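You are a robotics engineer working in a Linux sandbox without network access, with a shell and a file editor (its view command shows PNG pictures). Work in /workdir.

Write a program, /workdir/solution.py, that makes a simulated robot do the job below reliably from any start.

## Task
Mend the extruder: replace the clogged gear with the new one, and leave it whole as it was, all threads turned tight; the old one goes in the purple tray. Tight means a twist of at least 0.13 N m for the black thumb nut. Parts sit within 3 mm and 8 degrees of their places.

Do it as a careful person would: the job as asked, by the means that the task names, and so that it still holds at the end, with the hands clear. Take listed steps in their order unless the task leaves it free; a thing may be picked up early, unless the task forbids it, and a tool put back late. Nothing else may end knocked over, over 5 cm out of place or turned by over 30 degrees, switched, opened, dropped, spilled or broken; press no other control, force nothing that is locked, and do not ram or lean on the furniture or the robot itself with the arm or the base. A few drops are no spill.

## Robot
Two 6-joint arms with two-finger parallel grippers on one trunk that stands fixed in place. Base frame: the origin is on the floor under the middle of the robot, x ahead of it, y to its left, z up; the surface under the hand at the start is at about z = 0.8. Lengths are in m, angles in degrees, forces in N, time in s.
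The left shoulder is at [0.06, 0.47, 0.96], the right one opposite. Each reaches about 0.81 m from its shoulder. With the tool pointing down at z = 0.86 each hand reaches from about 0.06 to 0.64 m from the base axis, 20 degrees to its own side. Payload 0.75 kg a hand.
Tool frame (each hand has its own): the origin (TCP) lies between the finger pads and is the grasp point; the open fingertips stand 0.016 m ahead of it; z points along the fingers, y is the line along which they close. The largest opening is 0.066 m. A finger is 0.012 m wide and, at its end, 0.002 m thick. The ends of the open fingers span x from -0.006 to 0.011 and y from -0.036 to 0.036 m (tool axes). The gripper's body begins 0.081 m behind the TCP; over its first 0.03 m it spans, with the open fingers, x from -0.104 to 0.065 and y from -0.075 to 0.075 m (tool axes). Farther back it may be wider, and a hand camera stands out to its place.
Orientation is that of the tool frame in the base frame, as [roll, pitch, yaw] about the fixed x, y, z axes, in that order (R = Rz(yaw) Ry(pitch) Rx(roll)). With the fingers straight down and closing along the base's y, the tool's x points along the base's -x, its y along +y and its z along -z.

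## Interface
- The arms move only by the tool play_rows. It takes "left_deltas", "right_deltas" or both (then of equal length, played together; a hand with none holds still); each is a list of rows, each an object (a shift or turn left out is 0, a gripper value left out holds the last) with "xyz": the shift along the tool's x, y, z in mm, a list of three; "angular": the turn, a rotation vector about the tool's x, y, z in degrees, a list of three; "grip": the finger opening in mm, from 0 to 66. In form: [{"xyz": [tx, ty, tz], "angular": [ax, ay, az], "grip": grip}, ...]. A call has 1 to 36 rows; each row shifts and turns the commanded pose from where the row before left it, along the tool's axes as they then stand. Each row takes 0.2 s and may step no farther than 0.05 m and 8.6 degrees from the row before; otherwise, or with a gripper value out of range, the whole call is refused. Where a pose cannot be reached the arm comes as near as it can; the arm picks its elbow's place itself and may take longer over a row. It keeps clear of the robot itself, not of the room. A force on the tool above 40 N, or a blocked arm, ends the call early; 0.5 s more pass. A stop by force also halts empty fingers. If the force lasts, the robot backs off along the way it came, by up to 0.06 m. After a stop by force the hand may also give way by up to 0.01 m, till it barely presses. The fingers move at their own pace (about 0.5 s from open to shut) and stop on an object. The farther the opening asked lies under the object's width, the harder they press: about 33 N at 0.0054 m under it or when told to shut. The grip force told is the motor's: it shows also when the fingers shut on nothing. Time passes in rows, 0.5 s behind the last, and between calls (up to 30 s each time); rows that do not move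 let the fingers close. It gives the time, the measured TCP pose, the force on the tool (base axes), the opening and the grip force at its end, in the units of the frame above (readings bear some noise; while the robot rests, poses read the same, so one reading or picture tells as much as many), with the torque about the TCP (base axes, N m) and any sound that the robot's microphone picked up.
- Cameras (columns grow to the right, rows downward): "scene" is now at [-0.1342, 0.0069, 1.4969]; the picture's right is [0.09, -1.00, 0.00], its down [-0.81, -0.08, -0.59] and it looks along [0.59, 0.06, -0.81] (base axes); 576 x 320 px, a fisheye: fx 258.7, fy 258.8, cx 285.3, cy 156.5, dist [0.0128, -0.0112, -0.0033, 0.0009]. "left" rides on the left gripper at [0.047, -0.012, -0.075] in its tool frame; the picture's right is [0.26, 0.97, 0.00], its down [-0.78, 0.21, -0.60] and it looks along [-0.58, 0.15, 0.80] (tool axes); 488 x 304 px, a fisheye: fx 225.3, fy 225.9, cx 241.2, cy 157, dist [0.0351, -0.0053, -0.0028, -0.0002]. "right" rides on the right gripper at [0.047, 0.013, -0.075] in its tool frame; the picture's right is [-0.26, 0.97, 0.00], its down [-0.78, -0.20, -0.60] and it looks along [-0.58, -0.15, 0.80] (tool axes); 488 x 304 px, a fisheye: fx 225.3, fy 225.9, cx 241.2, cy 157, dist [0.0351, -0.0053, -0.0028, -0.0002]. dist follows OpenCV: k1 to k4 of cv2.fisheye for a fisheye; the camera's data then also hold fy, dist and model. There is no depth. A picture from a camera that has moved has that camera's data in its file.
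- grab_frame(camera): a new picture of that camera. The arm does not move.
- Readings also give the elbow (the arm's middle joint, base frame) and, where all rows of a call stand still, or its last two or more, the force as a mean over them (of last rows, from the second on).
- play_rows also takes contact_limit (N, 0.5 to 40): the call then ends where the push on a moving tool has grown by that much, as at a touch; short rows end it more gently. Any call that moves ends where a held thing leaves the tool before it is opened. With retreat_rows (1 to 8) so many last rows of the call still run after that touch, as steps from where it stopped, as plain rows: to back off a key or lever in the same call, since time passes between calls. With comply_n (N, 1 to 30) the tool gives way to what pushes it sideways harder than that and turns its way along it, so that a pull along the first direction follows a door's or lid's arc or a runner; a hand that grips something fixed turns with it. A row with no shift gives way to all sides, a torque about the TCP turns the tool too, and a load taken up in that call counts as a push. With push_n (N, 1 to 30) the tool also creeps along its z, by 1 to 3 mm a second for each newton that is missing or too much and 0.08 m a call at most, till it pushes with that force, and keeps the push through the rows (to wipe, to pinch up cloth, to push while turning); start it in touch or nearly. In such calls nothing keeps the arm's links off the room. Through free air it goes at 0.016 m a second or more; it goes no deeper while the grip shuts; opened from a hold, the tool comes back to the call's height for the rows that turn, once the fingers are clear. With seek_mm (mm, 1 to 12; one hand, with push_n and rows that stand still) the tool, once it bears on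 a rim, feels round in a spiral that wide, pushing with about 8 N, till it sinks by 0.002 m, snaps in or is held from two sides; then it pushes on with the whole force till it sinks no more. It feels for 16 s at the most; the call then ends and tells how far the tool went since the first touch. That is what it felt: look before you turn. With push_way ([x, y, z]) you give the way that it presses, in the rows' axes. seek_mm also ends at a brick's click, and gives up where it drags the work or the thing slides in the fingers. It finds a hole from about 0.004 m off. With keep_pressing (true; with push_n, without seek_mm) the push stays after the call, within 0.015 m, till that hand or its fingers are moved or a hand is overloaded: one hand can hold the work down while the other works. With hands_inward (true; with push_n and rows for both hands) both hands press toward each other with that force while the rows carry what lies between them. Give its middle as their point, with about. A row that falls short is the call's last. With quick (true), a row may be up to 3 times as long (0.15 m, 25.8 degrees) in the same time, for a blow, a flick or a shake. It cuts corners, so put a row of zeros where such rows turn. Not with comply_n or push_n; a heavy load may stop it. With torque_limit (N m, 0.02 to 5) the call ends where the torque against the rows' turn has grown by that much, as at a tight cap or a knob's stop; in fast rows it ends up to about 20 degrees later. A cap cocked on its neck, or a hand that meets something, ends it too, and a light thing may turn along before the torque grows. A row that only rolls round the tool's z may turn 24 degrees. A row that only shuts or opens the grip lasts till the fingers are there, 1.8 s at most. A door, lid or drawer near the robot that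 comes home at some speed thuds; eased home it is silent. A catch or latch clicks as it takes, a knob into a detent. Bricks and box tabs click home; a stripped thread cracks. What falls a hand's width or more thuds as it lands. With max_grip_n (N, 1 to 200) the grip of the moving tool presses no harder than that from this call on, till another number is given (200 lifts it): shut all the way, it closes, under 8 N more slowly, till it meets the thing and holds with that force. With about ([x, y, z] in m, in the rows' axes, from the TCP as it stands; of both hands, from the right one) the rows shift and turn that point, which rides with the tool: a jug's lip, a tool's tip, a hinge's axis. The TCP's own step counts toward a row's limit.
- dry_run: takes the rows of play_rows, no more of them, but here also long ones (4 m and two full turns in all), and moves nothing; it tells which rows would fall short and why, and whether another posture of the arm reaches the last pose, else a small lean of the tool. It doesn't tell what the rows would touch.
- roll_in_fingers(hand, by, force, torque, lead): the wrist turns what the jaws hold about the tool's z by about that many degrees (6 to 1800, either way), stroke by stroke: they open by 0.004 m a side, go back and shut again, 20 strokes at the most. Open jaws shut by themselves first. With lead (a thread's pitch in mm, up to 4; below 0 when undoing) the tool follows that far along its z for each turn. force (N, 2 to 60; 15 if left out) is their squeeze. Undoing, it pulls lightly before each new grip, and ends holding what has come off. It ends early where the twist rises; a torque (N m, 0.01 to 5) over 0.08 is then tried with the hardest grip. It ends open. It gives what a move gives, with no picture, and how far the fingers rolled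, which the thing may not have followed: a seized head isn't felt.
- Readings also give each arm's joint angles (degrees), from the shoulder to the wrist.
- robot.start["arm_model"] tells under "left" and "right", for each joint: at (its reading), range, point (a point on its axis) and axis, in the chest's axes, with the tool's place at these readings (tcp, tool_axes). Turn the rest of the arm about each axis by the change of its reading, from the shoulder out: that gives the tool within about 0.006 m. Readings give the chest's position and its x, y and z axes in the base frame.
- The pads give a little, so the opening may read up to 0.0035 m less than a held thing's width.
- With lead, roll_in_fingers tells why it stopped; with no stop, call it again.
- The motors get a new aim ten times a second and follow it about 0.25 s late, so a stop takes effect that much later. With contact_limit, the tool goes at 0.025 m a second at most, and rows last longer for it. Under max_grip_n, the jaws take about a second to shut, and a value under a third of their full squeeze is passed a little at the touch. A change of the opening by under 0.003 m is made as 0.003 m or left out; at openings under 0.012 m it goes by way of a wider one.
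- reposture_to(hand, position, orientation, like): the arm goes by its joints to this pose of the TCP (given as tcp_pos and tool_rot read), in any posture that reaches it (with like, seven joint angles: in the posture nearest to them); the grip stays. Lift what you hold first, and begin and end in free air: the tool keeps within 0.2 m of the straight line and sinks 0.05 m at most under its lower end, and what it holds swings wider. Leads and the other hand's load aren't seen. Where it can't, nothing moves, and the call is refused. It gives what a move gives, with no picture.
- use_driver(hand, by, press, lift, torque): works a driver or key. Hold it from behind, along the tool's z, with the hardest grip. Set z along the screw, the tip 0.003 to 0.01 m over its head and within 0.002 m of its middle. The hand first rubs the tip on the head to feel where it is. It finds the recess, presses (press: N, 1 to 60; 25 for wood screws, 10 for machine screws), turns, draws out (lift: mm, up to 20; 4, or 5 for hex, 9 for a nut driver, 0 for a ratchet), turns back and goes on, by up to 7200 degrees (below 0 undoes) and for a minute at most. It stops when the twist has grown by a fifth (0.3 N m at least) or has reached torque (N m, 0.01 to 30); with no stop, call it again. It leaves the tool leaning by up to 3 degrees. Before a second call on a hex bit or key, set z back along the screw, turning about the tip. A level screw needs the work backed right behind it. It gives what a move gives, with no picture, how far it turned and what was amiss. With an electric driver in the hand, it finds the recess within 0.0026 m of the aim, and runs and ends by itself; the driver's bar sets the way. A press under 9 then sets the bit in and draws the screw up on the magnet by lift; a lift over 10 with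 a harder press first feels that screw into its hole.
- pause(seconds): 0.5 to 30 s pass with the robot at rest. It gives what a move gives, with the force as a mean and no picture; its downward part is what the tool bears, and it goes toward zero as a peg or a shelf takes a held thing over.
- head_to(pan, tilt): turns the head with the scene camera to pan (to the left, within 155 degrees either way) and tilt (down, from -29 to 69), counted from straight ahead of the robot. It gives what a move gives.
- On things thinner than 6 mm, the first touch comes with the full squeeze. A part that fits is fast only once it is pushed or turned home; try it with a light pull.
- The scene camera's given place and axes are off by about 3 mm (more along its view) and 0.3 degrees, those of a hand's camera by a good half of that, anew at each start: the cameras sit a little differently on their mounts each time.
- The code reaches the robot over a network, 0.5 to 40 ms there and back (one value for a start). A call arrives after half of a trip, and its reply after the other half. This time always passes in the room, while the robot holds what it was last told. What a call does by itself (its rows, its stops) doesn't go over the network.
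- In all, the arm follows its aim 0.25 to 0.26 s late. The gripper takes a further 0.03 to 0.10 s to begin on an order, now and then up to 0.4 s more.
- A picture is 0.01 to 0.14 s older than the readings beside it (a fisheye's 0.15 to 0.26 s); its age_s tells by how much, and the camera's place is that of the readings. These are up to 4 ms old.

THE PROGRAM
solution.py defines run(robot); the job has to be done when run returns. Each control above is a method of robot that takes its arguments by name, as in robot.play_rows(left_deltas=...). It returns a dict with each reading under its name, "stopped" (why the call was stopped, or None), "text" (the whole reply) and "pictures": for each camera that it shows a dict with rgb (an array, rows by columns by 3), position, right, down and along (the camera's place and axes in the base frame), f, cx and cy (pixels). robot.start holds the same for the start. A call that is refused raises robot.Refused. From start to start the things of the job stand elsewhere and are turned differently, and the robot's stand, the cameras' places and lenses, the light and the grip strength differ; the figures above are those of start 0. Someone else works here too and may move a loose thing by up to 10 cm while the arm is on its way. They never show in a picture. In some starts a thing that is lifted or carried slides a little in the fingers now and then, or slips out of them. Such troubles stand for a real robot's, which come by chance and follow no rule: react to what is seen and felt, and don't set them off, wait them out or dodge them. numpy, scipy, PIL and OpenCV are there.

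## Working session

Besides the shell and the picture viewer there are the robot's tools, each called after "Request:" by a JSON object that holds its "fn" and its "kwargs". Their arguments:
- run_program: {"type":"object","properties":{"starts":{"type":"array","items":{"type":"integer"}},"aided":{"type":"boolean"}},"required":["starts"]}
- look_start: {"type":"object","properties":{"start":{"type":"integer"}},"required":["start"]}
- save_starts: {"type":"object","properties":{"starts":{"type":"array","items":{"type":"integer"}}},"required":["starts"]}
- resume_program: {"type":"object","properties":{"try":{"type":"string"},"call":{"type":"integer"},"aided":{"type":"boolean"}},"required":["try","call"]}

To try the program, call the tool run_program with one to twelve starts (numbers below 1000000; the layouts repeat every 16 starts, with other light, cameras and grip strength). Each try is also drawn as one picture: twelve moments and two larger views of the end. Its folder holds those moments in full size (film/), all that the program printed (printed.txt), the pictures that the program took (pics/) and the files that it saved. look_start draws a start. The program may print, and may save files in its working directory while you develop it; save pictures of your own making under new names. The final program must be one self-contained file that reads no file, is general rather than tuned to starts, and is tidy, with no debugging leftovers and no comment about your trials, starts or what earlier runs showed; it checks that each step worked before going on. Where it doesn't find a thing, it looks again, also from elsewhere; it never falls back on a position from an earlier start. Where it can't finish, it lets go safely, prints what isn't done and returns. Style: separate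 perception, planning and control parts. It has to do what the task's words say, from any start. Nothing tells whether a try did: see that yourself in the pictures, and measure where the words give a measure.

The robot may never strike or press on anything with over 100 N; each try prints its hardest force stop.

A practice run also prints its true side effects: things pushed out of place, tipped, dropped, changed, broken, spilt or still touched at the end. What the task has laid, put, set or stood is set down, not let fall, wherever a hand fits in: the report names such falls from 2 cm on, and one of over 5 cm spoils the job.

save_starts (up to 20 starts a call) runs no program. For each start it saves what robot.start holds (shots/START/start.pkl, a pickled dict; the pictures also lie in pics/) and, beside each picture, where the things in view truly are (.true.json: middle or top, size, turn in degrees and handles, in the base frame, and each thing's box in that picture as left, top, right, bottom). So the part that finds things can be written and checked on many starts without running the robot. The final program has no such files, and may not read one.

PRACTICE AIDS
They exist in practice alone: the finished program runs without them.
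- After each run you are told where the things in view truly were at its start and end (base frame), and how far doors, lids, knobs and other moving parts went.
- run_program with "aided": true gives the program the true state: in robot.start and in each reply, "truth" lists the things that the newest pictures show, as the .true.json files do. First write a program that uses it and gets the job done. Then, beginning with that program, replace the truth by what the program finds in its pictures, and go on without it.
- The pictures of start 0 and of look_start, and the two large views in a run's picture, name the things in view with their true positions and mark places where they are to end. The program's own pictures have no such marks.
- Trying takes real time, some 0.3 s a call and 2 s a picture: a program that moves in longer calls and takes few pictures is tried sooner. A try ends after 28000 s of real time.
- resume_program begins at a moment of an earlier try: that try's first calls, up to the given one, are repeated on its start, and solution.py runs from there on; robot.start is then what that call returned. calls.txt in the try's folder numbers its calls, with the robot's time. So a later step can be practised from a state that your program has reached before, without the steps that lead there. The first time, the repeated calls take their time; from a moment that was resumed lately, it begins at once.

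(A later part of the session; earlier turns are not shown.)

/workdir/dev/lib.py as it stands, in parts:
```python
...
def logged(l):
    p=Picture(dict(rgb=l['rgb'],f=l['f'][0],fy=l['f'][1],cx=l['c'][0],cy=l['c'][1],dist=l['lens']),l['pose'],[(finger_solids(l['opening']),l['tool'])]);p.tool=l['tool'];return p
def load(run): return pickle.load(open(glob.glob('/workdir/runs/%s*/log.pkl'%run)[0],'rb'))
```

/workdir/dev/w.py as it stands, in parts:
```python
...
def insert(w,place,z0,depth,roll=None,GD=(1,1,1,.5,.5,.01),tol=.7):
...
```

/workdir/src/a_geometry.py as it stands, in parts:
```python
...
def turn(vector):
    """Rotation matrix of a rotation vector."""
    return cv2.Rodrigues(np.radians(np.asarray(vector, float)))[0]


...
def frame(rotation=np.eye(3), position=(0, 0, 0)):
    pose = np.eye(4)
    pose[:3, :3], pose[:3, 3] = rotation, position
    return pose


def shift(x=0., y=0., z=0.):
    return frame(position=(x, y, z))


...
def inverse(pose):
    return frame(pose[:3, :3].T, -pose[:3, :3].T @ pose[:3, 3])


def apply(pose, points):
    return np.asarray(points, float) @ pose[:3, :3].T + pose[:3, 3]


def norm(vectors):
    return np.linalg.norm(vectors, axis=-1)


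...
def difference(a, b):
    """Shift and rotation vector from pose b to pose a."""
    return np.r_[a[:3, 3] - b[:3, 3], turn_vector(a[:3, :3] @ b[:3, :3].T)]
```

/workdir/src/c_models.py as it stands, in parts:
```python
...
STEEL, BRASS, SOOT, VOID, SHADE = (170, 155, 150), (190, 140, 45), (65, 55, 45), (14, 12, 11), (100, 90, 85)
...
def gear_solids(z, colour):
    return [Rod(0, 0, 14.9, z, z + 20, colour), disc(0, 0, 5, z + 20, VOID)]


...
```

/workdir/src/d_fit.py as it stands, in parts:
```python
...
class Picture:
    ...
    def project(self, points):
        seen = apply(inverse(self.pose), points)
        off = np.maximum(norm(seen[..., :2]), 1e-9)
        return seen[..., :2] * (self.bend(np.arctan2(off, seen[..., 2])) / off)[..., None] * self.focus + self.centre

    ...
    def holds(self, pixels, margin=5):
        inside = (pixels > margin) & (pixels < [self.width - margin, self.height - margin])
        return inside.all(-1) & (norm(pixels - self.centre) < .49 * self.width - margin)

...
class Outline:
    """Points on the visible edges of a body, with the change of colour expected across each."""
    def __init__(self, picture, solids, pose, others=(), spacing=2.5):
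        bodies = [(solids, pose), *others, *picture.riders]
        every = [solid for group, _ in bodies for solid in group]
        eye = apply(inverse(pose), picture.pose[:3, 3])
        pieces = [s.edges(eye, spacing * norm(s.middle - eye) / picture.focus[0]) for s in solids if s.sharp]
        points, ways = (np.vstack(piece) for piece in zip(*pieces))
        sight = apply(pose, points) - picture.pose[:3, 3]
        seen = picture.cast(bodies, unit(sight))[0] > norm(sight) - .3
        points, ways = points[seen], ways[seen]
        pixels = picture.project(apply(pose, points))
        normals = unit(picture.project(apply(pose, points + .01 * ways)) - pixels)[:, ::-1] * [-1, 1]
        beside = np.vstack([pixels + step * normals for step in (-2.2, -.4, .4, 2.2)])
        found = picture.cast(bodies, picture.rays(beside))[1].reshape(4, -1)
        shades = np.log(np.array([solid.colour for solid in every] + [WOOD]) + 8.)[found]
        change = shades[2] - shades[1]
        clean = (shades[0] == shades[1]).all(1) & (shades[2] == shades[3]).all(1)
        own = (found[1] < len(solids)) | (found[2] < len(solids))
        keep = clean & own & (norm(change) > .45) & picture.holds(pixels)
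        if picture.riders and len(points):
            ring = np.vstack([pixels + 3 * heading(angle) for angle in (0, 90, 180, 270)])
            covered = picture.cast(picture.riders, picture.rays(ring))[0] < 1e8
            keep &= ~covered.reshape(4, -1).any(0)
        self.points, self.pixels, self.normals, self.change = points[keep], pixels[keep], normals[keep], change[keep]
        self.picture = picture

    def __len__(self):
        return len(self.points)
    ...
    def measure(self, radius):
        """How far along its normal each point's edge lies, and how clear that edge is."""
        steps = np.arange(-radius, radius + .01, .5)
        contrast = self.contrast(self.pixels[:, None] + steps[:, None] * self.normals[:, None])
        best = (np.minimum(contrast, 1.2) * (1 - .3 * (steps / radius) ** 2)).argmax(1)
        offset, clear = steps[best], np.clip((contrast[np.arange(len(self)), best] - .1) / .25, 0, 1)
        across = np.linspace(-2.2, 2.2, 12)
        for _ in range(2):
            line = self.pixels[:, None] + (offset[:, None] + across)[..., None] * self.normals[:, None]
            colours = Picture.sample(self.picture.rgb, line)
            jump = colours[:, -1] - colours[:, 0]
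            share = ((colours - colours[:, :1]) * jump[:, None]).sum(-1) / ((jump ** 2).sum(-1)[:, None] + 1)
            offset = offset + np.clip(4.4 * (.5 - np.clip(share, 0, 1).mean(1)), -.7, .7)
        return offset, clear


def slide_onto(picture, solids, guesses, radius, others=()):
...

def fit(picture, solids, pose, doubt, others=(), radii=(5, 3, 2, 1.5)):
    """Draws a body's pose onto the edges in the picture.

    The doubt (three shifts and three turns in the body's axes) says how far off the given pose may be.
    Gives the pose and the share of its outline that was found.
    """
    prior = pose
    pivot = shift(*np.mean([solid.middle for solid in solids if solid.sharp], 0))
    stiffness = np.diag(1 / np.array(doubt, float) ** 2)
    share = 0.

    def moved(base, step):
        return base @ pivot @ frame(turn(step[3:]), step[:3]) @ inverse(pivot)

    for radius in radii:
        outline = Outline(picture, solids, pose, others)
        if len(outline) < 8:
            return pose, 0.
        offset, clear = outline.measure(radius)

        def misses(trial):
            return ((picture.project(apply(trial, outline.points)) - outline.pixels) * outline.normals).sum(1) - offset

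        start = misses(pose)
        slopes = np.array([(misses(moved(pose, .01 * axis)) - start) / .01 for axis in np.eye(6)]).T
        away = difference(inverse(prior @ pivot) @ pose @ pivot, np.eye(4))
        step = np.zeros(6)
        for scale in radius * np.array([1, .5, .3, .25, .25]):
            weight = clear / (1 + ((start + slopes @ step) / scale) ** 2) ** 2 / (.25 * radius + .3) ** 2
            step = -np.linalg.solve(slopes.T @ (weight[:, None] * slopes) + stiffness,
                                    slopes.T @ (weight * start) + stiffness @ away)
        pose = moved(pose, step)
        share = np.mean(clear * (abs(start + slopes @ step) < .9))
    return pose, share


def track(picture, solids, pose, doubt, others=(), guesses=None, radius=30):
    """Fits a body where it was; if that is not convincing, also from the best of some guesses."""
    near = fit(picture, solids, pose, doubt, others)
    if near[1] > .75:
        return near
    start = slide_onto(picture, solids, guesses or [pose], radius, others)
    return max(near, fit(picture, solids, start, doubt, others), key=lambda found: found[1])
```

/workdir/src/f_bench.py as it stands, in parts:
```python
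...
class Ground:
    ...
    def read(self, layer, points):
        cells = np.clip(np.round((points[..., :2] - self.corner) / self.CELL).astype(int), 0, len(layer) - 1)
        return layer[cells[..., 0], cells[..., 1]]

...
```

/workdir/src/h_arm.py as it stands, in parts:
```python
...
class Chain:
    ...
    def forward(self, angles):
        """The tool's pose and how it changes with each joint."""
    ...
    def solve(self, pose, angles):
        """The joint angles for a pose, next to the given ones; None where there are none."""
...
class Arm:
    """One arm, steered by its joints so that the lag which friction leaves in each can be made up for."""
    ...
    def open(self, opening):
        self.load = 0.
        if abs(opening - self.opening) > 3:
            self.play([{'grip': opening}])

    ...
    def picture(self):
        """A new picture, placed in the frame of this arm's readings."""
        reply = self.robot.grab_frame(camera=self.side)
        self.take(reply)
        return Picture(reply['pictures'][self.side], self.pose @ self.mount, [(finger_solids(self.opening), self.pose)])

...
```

```bash
cd /workdir/runs; f() { grep -v "NO READ" $1/trace.txt | sed -e 's/ F \[/ [/; s/blanut([^)]*) y[-0-9]* t[0-9]*//g; s/clogea([^)]*) y[-0-9]* t[0-9]*//g; s/ tilt \[.*//; s/ in tool.*//'; }; f 027_start3 | sed 's/newgea([^)]*) y[-0-9]* t[0-9]*//g' | awk '/offer cover/,/STEP 8/' | cut -c1-170 | grep -v "fit\[3\]" | sed -n '4,50p'
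```

```text
[347 429]     land <308.0 117.6 901.7 y-144.3 t-1.5,-1.5>  miss [ 0.  2. -1.] trim [-0.2 -1.  -2.5]
[348 429]    #62 place <308.0 119.6 900.7 y35.7 t1.4,1.5> j6 89 op 41.3 [ 0.9 -0.3  2.8] extmot(302,113,39) y-56 t0  extcov(309,119,84) y-55 t1   
[348 429]       fit[14] 0.94 n96 <304.8 114.7 801.0 y-54.1 t1.1,1.1> moved [ 0.7  0.6 -0.1]
[350 432]     land <308.7 118.3 901.5 y-144.3 t-1.5,-1.6>  miss [0.1 0.8 0.1] trim [-0.3 -1.7 -2.5]
[351 432]    #63 place <308.8 119.1 901.6 y35.4 t1.1,1.9> j6 88 op 41.3 [ 0.9 -0.7  1.8] extmot(302,113,39) y-56 t0  extcov(309,119,85) y-56 t1   
[351 432]       fit[14] 0.88 n96 <305.0 114.6 799.7 y-54.2 t1.1,1.1> moved [ 0.3 -0.1 -1.3]
[351 432]   < offer = ( ) 
[353 436]    land <308.7 118.0 891.8 y-144.5 t-1.4,-1.6>  miss [-0.3 -0.3  0.3] trim [-0.1 -1.4 -2.5]
[354 436]   #64 place <308.4 117.7 892.1 y35.4 t1.2,1.7> j6 88 op 41.3 [ 0.9 -0.4  1.2] extmot(302,113,39) y-56 t0  extcov(309,117,76) y-56 t1   
[354 436]      fit[14] 0.92 n95 <305.0 115.0 799.8 y-54.1 t1.1,1.1> moved [0.  0.4 0.1]
[356 437]   #65 place <309.2 119.0 885.8 y35.3 t1.4,2.0> j6 88 op 41.3 [-0.6  0.   9.1] extmot(302,113,39) y-56 t0  extcov(310,119,69) y-56 t0   
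[356 437]      fit[14] 0.95 n91 <305.5 115.1 799.9 y-54.2 t1.1,1.1> moved [0.5 0.1 0.1]
[358 439]   #66 place <309.4 118.9 885.7 y35.2 t1.2,2.1> j6 88 op 41.3 [-2.1  1.3 11. ] extmot(302,113,39) y-56 t0  extcov(310,119,69) y-56 t1   
[358 439]      fit[14] 0.96 n92 <305.8 115.0 799.6 y-54.4 t1.0,1.1> moved [ 0.3 -0.1 -0.3]
[360 441]   #67 place <309.5 118.7 885.6 y35.1 t0.9,2.4> j6 88 op 41.3 [-1.9  2.6 16. ] extmot(302,113,39) y-56 t0  extcov(310,118,69) y-56 t1   
[360 441]      fit[14] 0.97 n93 <305.9 115.0 799.7 y-54.3 t1.0,1.1> moved [ 0.1 -0.1  0.1]
[360 441]  !!! RECOVER the cover does not go home
[361 442]  > put_on cover
[361 442]   > offer cover 90
[363 444]    #68 place <309.3 119.5 927.5 y35.3 t0.8,1.1> j6 89 op 41.3 [-2.8  3.9 -1.2] extmot(302,116,39) y-56 t0  extcov(310,120,111) y-56 t0   
[363 444]       fit[14] 0.81 n132 <303.7 116.3 800.0 y-54.8 t1.2,1.1> moved [-2.2  1.3  0.3]
[365 447]     land <307.6 119.8 900.7 y-145.0 t-1.0,-1.3>  miss [-0.4 -0.9 -1.4] trim [ 0.2 -0.8 -1.5]
[366 447]    #69 place <307.2 118.9 899.3 y34.5 t1.0,1.5> j6 88 op 41.3 [0.1 0.1 1. ] extmot(302,116,39) y-56 t0  extcov(308,119,83) y-57 t0   
[366 447]       fit[14] 0.87 n109 <304.3 117.2 801.0 y-54.8 t1.1,1.2> moved [0.6 1.  0.9]
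[368 450]     land <308.1 120.8 901.5 y-145.0 t-0.8,-1.3>  miss [ 0.6  1.3 -0.7] trim [-0.2 -1.8 -0.9]
[369 450]    #70 place <308.7 122.1 900.8 y35.3 t0.7,1.5> j6 88 op 41.3 [0.  0.5 1.4] extmot(302,116,39) y-56 t0  extcov(310,122,84) y-56 t0   
[369 450]       fit[14] 0.93 n100 <304.6 117.2 800.4 y-54.6 t1.0,1.2> moved [ 0.2 -0.1 -0.6]
[371 453]     land <308.2 120.8 900.9 y-144.8 t-0.6,-1.3>  miss [ 0.1 -0.1  1.4] trim [-0.3 -1.7 -2. ]
[372 453]    #71 place <308.3 120.7 902.3 y35.4 t0.3,1.8> j6 89 op 41.3 [0.4 0.2 2. ] extmot(302,116,39) y-56 t0  extcov(309,120,86) y-56 t1   
[372 453]       fit[14] 0.92 n109 <304.6 117.1 800.3 y-54.6 t1.0,1.3> moved [ 0.  -0.1 -0.1]
[372 453]   < offer = ( ) 
[374 456]    land <308.0 120.6 892.4 y-144.9 t-0.5,-1.4>  miss [-0.4 -0.5  1.3] trim [ 0.  -1.4 -2. ]
[375 456]   #72 place <307.6 120.1 893.7 y35.0 t0.2,1.8> j6 88 op 41.3 [1.2 0.4 1.7] extmot(302,116,39) y-56 t0  extcov(309,120,77) y-56 t1   
[375 456]      fit[14] 0.92 n96 <304.8 117.2 800.3 y-54.7 t1.0,1.3> moved [ 0.2  0.1 -0.1]
[377 458]   #73 place <307.4 121.5 885.8 y35.0 t0.2,1.8> j6 88 op 41.3 [-0.6 -0.3  6.3] extmot(302,116,39) y-56 t0  extcov(308,121,69) y-56 t1   
[377 458]      fit[14] 0.96 n93 <304.9 117.5 800.1 y-54.8 t0.9,1.3> moved [ 0.1  0.3 -0.2]
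[379 460]   #74 place <308.1 120.0 885.6 y34.5 t0.2,2.0> j6 88 op 41.3 [-5.1  5.4 10.9] extmot(302,116,39) y-56 t0  extcov(309,120,69) y-57 t1   
[379 460]      fit[14] 0.95 n98 <305.2 117.1 800.0 y-54.7 t0.9,1.3> moved [ 0.2 -0.4 -0. ]
[381 462]   #75 place <308.2 119.9 885.5 y35.0 t-0.3,1.6> j6 89 op 41.3 [-2.6  1.7 15.5] extmot(302,116,39) y-56 t0  extcov(309,120,69) y-56 t1   
[381 462]      fit[14] 0.93 n95 <305.1 117.2 800.1 y-54.7 t0.9,1.3> moved [-0.1  0.   0.1]
[385 466]   #76 put_on <309.5 124.5 918.0 y35.2 t-0.6,1.4> j6 89 op 56.2 [ 0.4 -1.2 -2. ] extmot(302,116,39) y-56 t0  extcov(309,121,69) y-56 t0   
[385 466]      fit[17] 0.96 n195 <304.0 116.4 802.6 y-55.2 t1.4,1.5> moved [-1.1 -0.8  2.5]
[385 466]    level_on_pin  cover 65.00 = 64.98 
[385 466]  === done; next ck8 at call 385
[385 466]  === STEP 8 screw_on first nut
```

```bash
cd /workdir/runs; f() { grep -v "NO READ" $1/trace.txt | sed -e 's/ F \[/ [/; s/blanut([^)]*) y[-0-9]* t[0-9]*//g; s/clogea([^)]*) y[-0-9]* t[0-9]*//g; s/extcov([^)]*) y[-0-9]* t[0-9]*//g; s/ tilt \[.*//; s/ in tool.*//'; }; f 027_start7 | awk '/STEP 6/,/STEP 7/' | cut -c1-170 > /tmp/x; head -7 /tmp/x; grep -B14 "not go home" /tmp/x; f 027_start1 | sed 's/newgea([^)]*) y[-0-9]* t[0-9]*//g'| grep -B5 "extruder is not" | cut -c1-170
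```

```text
[258 331]  === STEP 6 refit new gear
[258 331]  > pick_up new gear
[258 331]   > close_in new gear <6.9 -0.0 28.2 y105.2 t-17.7,0.0> (105 40)
[261 335]    #39 close_in <223.1 -111.2 925.9 y-75.2 t-6.7,17.0> j6 1 op 26.4 [-1.3  7.6 -1.3] extmot(350,130,39) y2 t0 newgea(233,-148,10) y-144 t0  
[261 335]       fit[2] 0.88 n48 <229.8 -154.5 798.0 y0.0 t-1.7,0.3> moved [-5.7 -9.9 -2. ]
[263 337]    #40 close_in <226.3 -139.3 861.3 y-74.5 t-6.9,16.9> j6 2 op 26.4 [-1.3  7.9  0.6] extmot(350,130,39) y2 t0 newgea(236,-199,10) y-149 t0  
[263 337]       fit[2] 0.00 n68 <229.8 -154.5 798.0 y0.0 t-1.7,0.3> moved [ 0. -0.  0.]
[318 399]   < offer = ( ) 
[320 402]    land <349.5 134.3 886.2 y-142.6 t1.5,-0.4>  miss [ 1.6 -0.1  1.5] trim [-0.4  0.4 -1.4]
[321 402]   #56 place <351.1 134.2 887.7 y37.8 t-1.7,0.7> j6 88 op 13.6 [ 0.3 -0.3  7.2] extmot(350,130,39) y2 t0 newgea(351,137,73) y-34 t1  
[321 402]      fit[2] 0.85 n46 <350.4 133.0 860.0 y113.1 t-2.1,0.8> moved [-0.1 -0.2  0.6]
[321 402]      fit[12] 0.83 n217 <350.9 133.5 800.2 y-7.6 t-2.0,0.3> moved [ 0.2  0.5 -0.2]
[323 404]   #57 place <352.6 130.8 886.1 y37.4 t-2.9,1.7> j6 88 op 13.6 [-1.4  1.5 20.7] extmot(350,130,39) y2 t0 newgea(353,133,73) y-32 t6  
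[323 404]      fit[2] 0.69 n40 <353.1 130.1 858.3 y112.7 t-3.3,1.6> moved [ 0.6  0.9 -0.1]
[323 404]      fit[12] 0.86 n247 <351.9 133.5 800.2 y-7.5 t-2.1,0.3> moved [1. 0. 0.]
[325 406]   #58 place <352.9 129.9 885.9 y37.3 t-3.1,2.1> j6 87 op 13.6 [-3.1  3.3 20.2] extmot(351,130,39) y2 t0 newgea(353,132,73) y-31 t6  
[325 406]      fit[2] 0.60 n41 <353.6 129.1 857.9 y112.6 t-3.5,1.9> moved [ 0.1  0.1 -0.2]
[325 406]      fit[12] 0.84 n250 <352.3 133.7 800.2 y-7.5 t-2.2,0.3> moved [ 0.4  0.2 -0. ]
[327 409]   #59 place <353.5 128.6 884.2 y37.8 t-3.4,2.2> j6 88 op 13.6 [-5.2  2.5 22. ] extmot(351,130,39) y2 t0 newgea(353,131,73) y-30 t9  
[327 409]      fit[2] 0.59 n44 <355.0 128.4 855.9 y113.1 t-3.9,2.1> moved [ 0.7  0.7 -0.3]
[327 409]      fit[12] 0.83 n253 <352.6 133.7 800.1 y-7.6 t-2.2,0.1> moved [ 0.3 -0.  -0.1]
[327 409]  !!! RECOVER the new gear does not go home
[505 612]    #94 close_in <403.1 113.7 894.3 y-48.4 t0.7,-0.7> j6 -2 op 34.7 [ 0.7 -0.3  1.2] extmot(387,105,39) y179 t0    
[505 612]       fit[23] 0.74 n330 <386.1 101.5 801.5 y-179.1 t1.5,-1.3> moved [ 0.1 -0.2  0.7]
[506 613]    shut_on 18.50  18.9
[509 618]   #95 drag <373.3 191.6 893.6 y-47.6 t1.0,-0.8> j6 -6 op 18.9 [ 3.  -3.6 -3.3] extmot(360,178,39) y-161 t0    
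[509 618]      fit[23] 0.33 n208 <356.7 176.5 804.4 y-172.9 t1.7,-1.2> moved [-0.1 -1.9  3. ]
[509 618]  !!! RECOVER the extruder is not where it was
--
[541 650]    shut_on 18.50  18.9
[544 656]   #105 drag <356.5 195.1 898.0 y25.2 t1.1,-2.7> j6 69 op 18.9 [0.1 1.1 0.2] extmot(344,182,40) y-158 t2   
[544 656]      fit[23] 0.76 n308 <347.6 178.6 802.5 y-156.1 t0.7,-2.5> moved [-26.7 -30.5   1.3]
[547 666]   #106 drag <352.2 197.0 897.7 y160.8 t0.9,-2.2> j6 -155 op 18.9 [ 2.7 -1.  -5.9] extmot(366,200,41) y-7 t1    
[547 666]      fit[23] 0.27 n316 <370.2 210.5 805.8 y-19.6 t0.9,-2.5> moved [-0.3 -0.1  3.3]
[547 666]  !!! RECOVER the extruder is not where it was
```

```bash
cd /workdir; cp -r src src_ctx4; python3 - <<'E'
import sys;sys.path.insert(0,'dev')
from lib import *
class R: pass
for s in (0,1,2,3,5,7):
    r=R();r.start=pickle.load(open('shots/%d/start.pkl'%s,'rb'))
    for side in ('left','right'):
        a=Arm(r,side);rep=a.chain.sense*np.array(r.start[side+'_joint angles'])[a.chain.joints]
        print(s,side,difference(a.pose,a.chain.forward(a.angles)[0]),a.angles-rep,a.mount[:3,3])
E
grep -h "calibrate" runs/027*/trace.txt | tr '\n' ' '; cat dev/show.py
```

```text
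0 left [ 0.02  0.02  0.   -0.02  0.02  0.  ] [-0.07 -0.01  0.   -0.    0.    0.  ] [ 47.93 -12.39 -74.56]
0 right [-0.02  0.   -0.01  0.02  0.01 -0.  ] [ 0.06 -0.    0.    0.04 -0.   -0.  ] [ 46.43  13.35 -75.43]
1 left [ 0.02 -0.   -0.01 -0.    0.01 -0.03] [-0.    0.03  0.   -0.01 -0.01 -0.03] [ 47.92 -13.23 -74.35]
1 right [ 0.05  0.07  0.03 -0.05  0.05  0.02] [-0.01  0.04 -0.05  0.01 -0.04  0.02] [ 47.89  13.37 -75.19]
2 left [-0.02  0.04 -0.02 -0.01 -0.03 -0.02] [ 0.   -0.01  0.05 -0.02  0.03 -0.02] [ 48.29 -12.6  -74.34]
2 right [ 0.01  0.03 -0.   -0.01  0.02 -0.02] [ 0.    0.04 -0.02  0.01 -0.02 -0.02] [ 47.    13.68 -75.38]
3 left [-0.02  0.04 -0.    0.   -0.01  0.02] [-0.03 -0.02  0.05 -0.01  0.05  0.02] [ 47.03 -11.56 -74.78]
3 right [-0.02  0.04  0.03 -0.04  0.03 -0.04] [ 0.06 -0.02 -0.02  0.04  0.03 -0.04] [ 46.15  12.39 -75.49]
5 left [-0.01  0.01 -0.03 -0.02 -0.04  0.02] [-0.02  0.03  0.03 -0.03 -0.02  0.02] [ 47.55 -11.79 -74.12]
5 right [-0.03 -0.02 -0.02  0.01 -0.05  0.01] [ 0.02 -0.02  0.04 -0.02  0.01  0.01] [ 45.77  12.41 -75.33]
7 left [ 0.03 -0.05  0.02  0.02  0.03  0.  ] [ 0.05  0.04 -0.06  0.03 -0.03  0.  ] [ 48.15 -11.88 -74.3 ]
7 right [-0.05 -0.08 -0.01  0.01 -0.03 -0.01] [-0.02 -0.04  0.07 -0.03  0.08 -0.01] [ 46.02  13.45 -75.24]
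[8 10]   calibrate  [ 50.7 -13.3 -76.1] [9 10]   calibrate  [ 46.9  12.1 -73.7] [7 9]   calibrate  [ 44.1 -10.6 -74.3] [8 9]   calibrate  [ 47.5  12.9 -73.4] [8 10]   calibrate  [ 45.7 -10.7 -73.2] [9 10]   calibrate  [ 46.2  10.8 -72.8] [8 10]   calibrate  [ 48.  -12.4 -76.6] [9 10]   calibrate  [ 46.3  12.7 -74.9] [7 9]   calibrate  [ 46.7 -11.8 -74.7] [8 9]   calibrate  [ 46.   10.8 -74.4] [7 8]   calibrate  [ 45.5 -12.6 -75.5] [8 8]   calibrate  [ 45.7  12.6 -74. ] import sys
exec(open('/workdir/dev/lib.py').read())
L=load(sys.argv[1]);idx=eval('np.arange(len(L))[%s]'%sys.argv[2])
x0,y0,x1,y1,sc,n=eval(sys.argv[3]) if len(sys.argv)>3 else (140,10,340,190,1.9,4)
save([overlay(logged(L[i]),L[i]['fits'][-3:] if len(sys.argv)<5 else [],(x0,y0,x1,y1),sc,'%d %s'%(i,L[i]['tag'])) for i in idx],n)
```

```bash
cd /workdir; python3 - <<'E'
import re
p='src/d_fit.py';s=open(p).read()
s=s.replace('''        own = (found[1] < len(solids)) | (found[2] < len(solids))
        keep = clean & own & (norm(change) > .45) & picture.holds(pixels)
''','''        own = (found[1:3] < len(solids)).astype(int)
        keep = clean & own.any(0) & (norm(change) > .45) & picture.holds(pixels)
''')
s=s.replace('''        self.picture = picture

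    def __len__''','''        self.outward = (own[0] - own[1])[keep]
        self.picture, self.offset, self.clear = picture, np.zeros(len(self)), np.zeros(len(self))

    def __len__''')
s=s.replace('''        """How far along its normal each point's edge lies, and how clear that edge is."""''','''        """Finds how far along its normal each point's edge lies, and how clear that edge is."""''')
s=s.replace('''        return offset, clear

''','''        self.offset, self.clear = offset, clear

    def misses(self, pose):
        """By how many pixels the points miss their measured edges if the body has this pose."""
        return ((self.picture.project(apply(pose, self.points)) - self.pixels) * self.normals).sum(1) - self.offset

''')
i=s.index('def fit(');j=s.index('def track(')
s=s[:i]+'''def fit(picture, solids, pose, doubt, others=(), radii=(5, 3, 2, 1.5)):
    """Draws a body's pose onto the edges in the picture, allowing for blur that swells or shrinks the body.

    The doubt (three shifts and three turns in the base's axes) says how far off the given pose may be.
    Gives the pose and the share of its outline that was found.
    """
    pivot = shift(*np.mean([solid.middle for solid in solids if solid.sharp], 0))
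    prior, share = pose @ pivot, 0.
    stiffness = np.diag(1 / np.r_[doubt, .6] ** 2)

    def moved(step):
        middle = pose @ pivot
        return frame(turn(step[3:6]) @ middle[:3, :3], middle[:3, 3] + step[:3]) @ inverse(pivot)

    for radius in radii:
        outline = Outline(picture, solids, pose, others)
        if len(outline) < 8:
            return pose, 0.
        outline.measure(radius)
        start = outline.misses(pose)
        slopes = np.array([(outline.misses(moved(.01 * axis)) - start) / .01 for axis in np.eye(6)] + [outline.outward]).T
        away, step = np.r_[difference(pose @ pivot, prior), 0], np.zeros(7)
        for scale in radius * np.array([1, .5, .3, .25, .25]):
            weight = outline.clear / (1 + ((start + slopes @ step) / scale) ** 2) ** 2 / (.25 * radius + .3) ** 2
            step = -np.linalg.solve(slopes.T @ (weight[:, None] * slopes) + stiffness,
                                    slopes.T @ (weight * start) + stiffness @ away)
        pose = moved(step)
        share = np.mean(outline.clear * (abs(start + slopes @ step) < .9))
    return pose, share


'''+s[j:]
open(p,'w').write(s)
E
cat > dev/t31.py <<'E'
# sign check of the swell and effect on the gear's depth
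from lib import *
L=load('027_start9')
for i in (43,44,45,46):
    l=L[i];p=logged(l);n,prior,T,sh=l['poses'][0]
    for dz in (0,3):
        U,s=fit(p,gear_solids(0,BRASS),shift(z=dz)@T,(3,3,1.5,.3,.3,3));print(i,dz,T[:3,3],U[:3,3],round(s,2))
E
python3 dev/t31.py
```

```text
43 0 [357.07 150.01 797.9 ] [357.08 150.07 797.86] 0.91
43 3 [357.07 150.01 797.9 ] [356.64 150.6  800.77] 0.92
44 0 [356.75 148.67 794.85] [356.88 148.47 794.81] 0.92
44 3 [356.75 148.67 794.85] [356.11 149.3  797.63] 0.94
45 0 [355.75 148.9  796.9 ] [355.7  148.97 797.06] 0.79
45 3 [355.75 148.9  796.9 ] [354.88 149.74 799.32] 0.84
46 0 [355.84 149.06 796.95] [355.8  149.12 797.12] 0.91
46 3 [355.84 149.06 796.95] [354.83 150.06 799.49] 0.95
```

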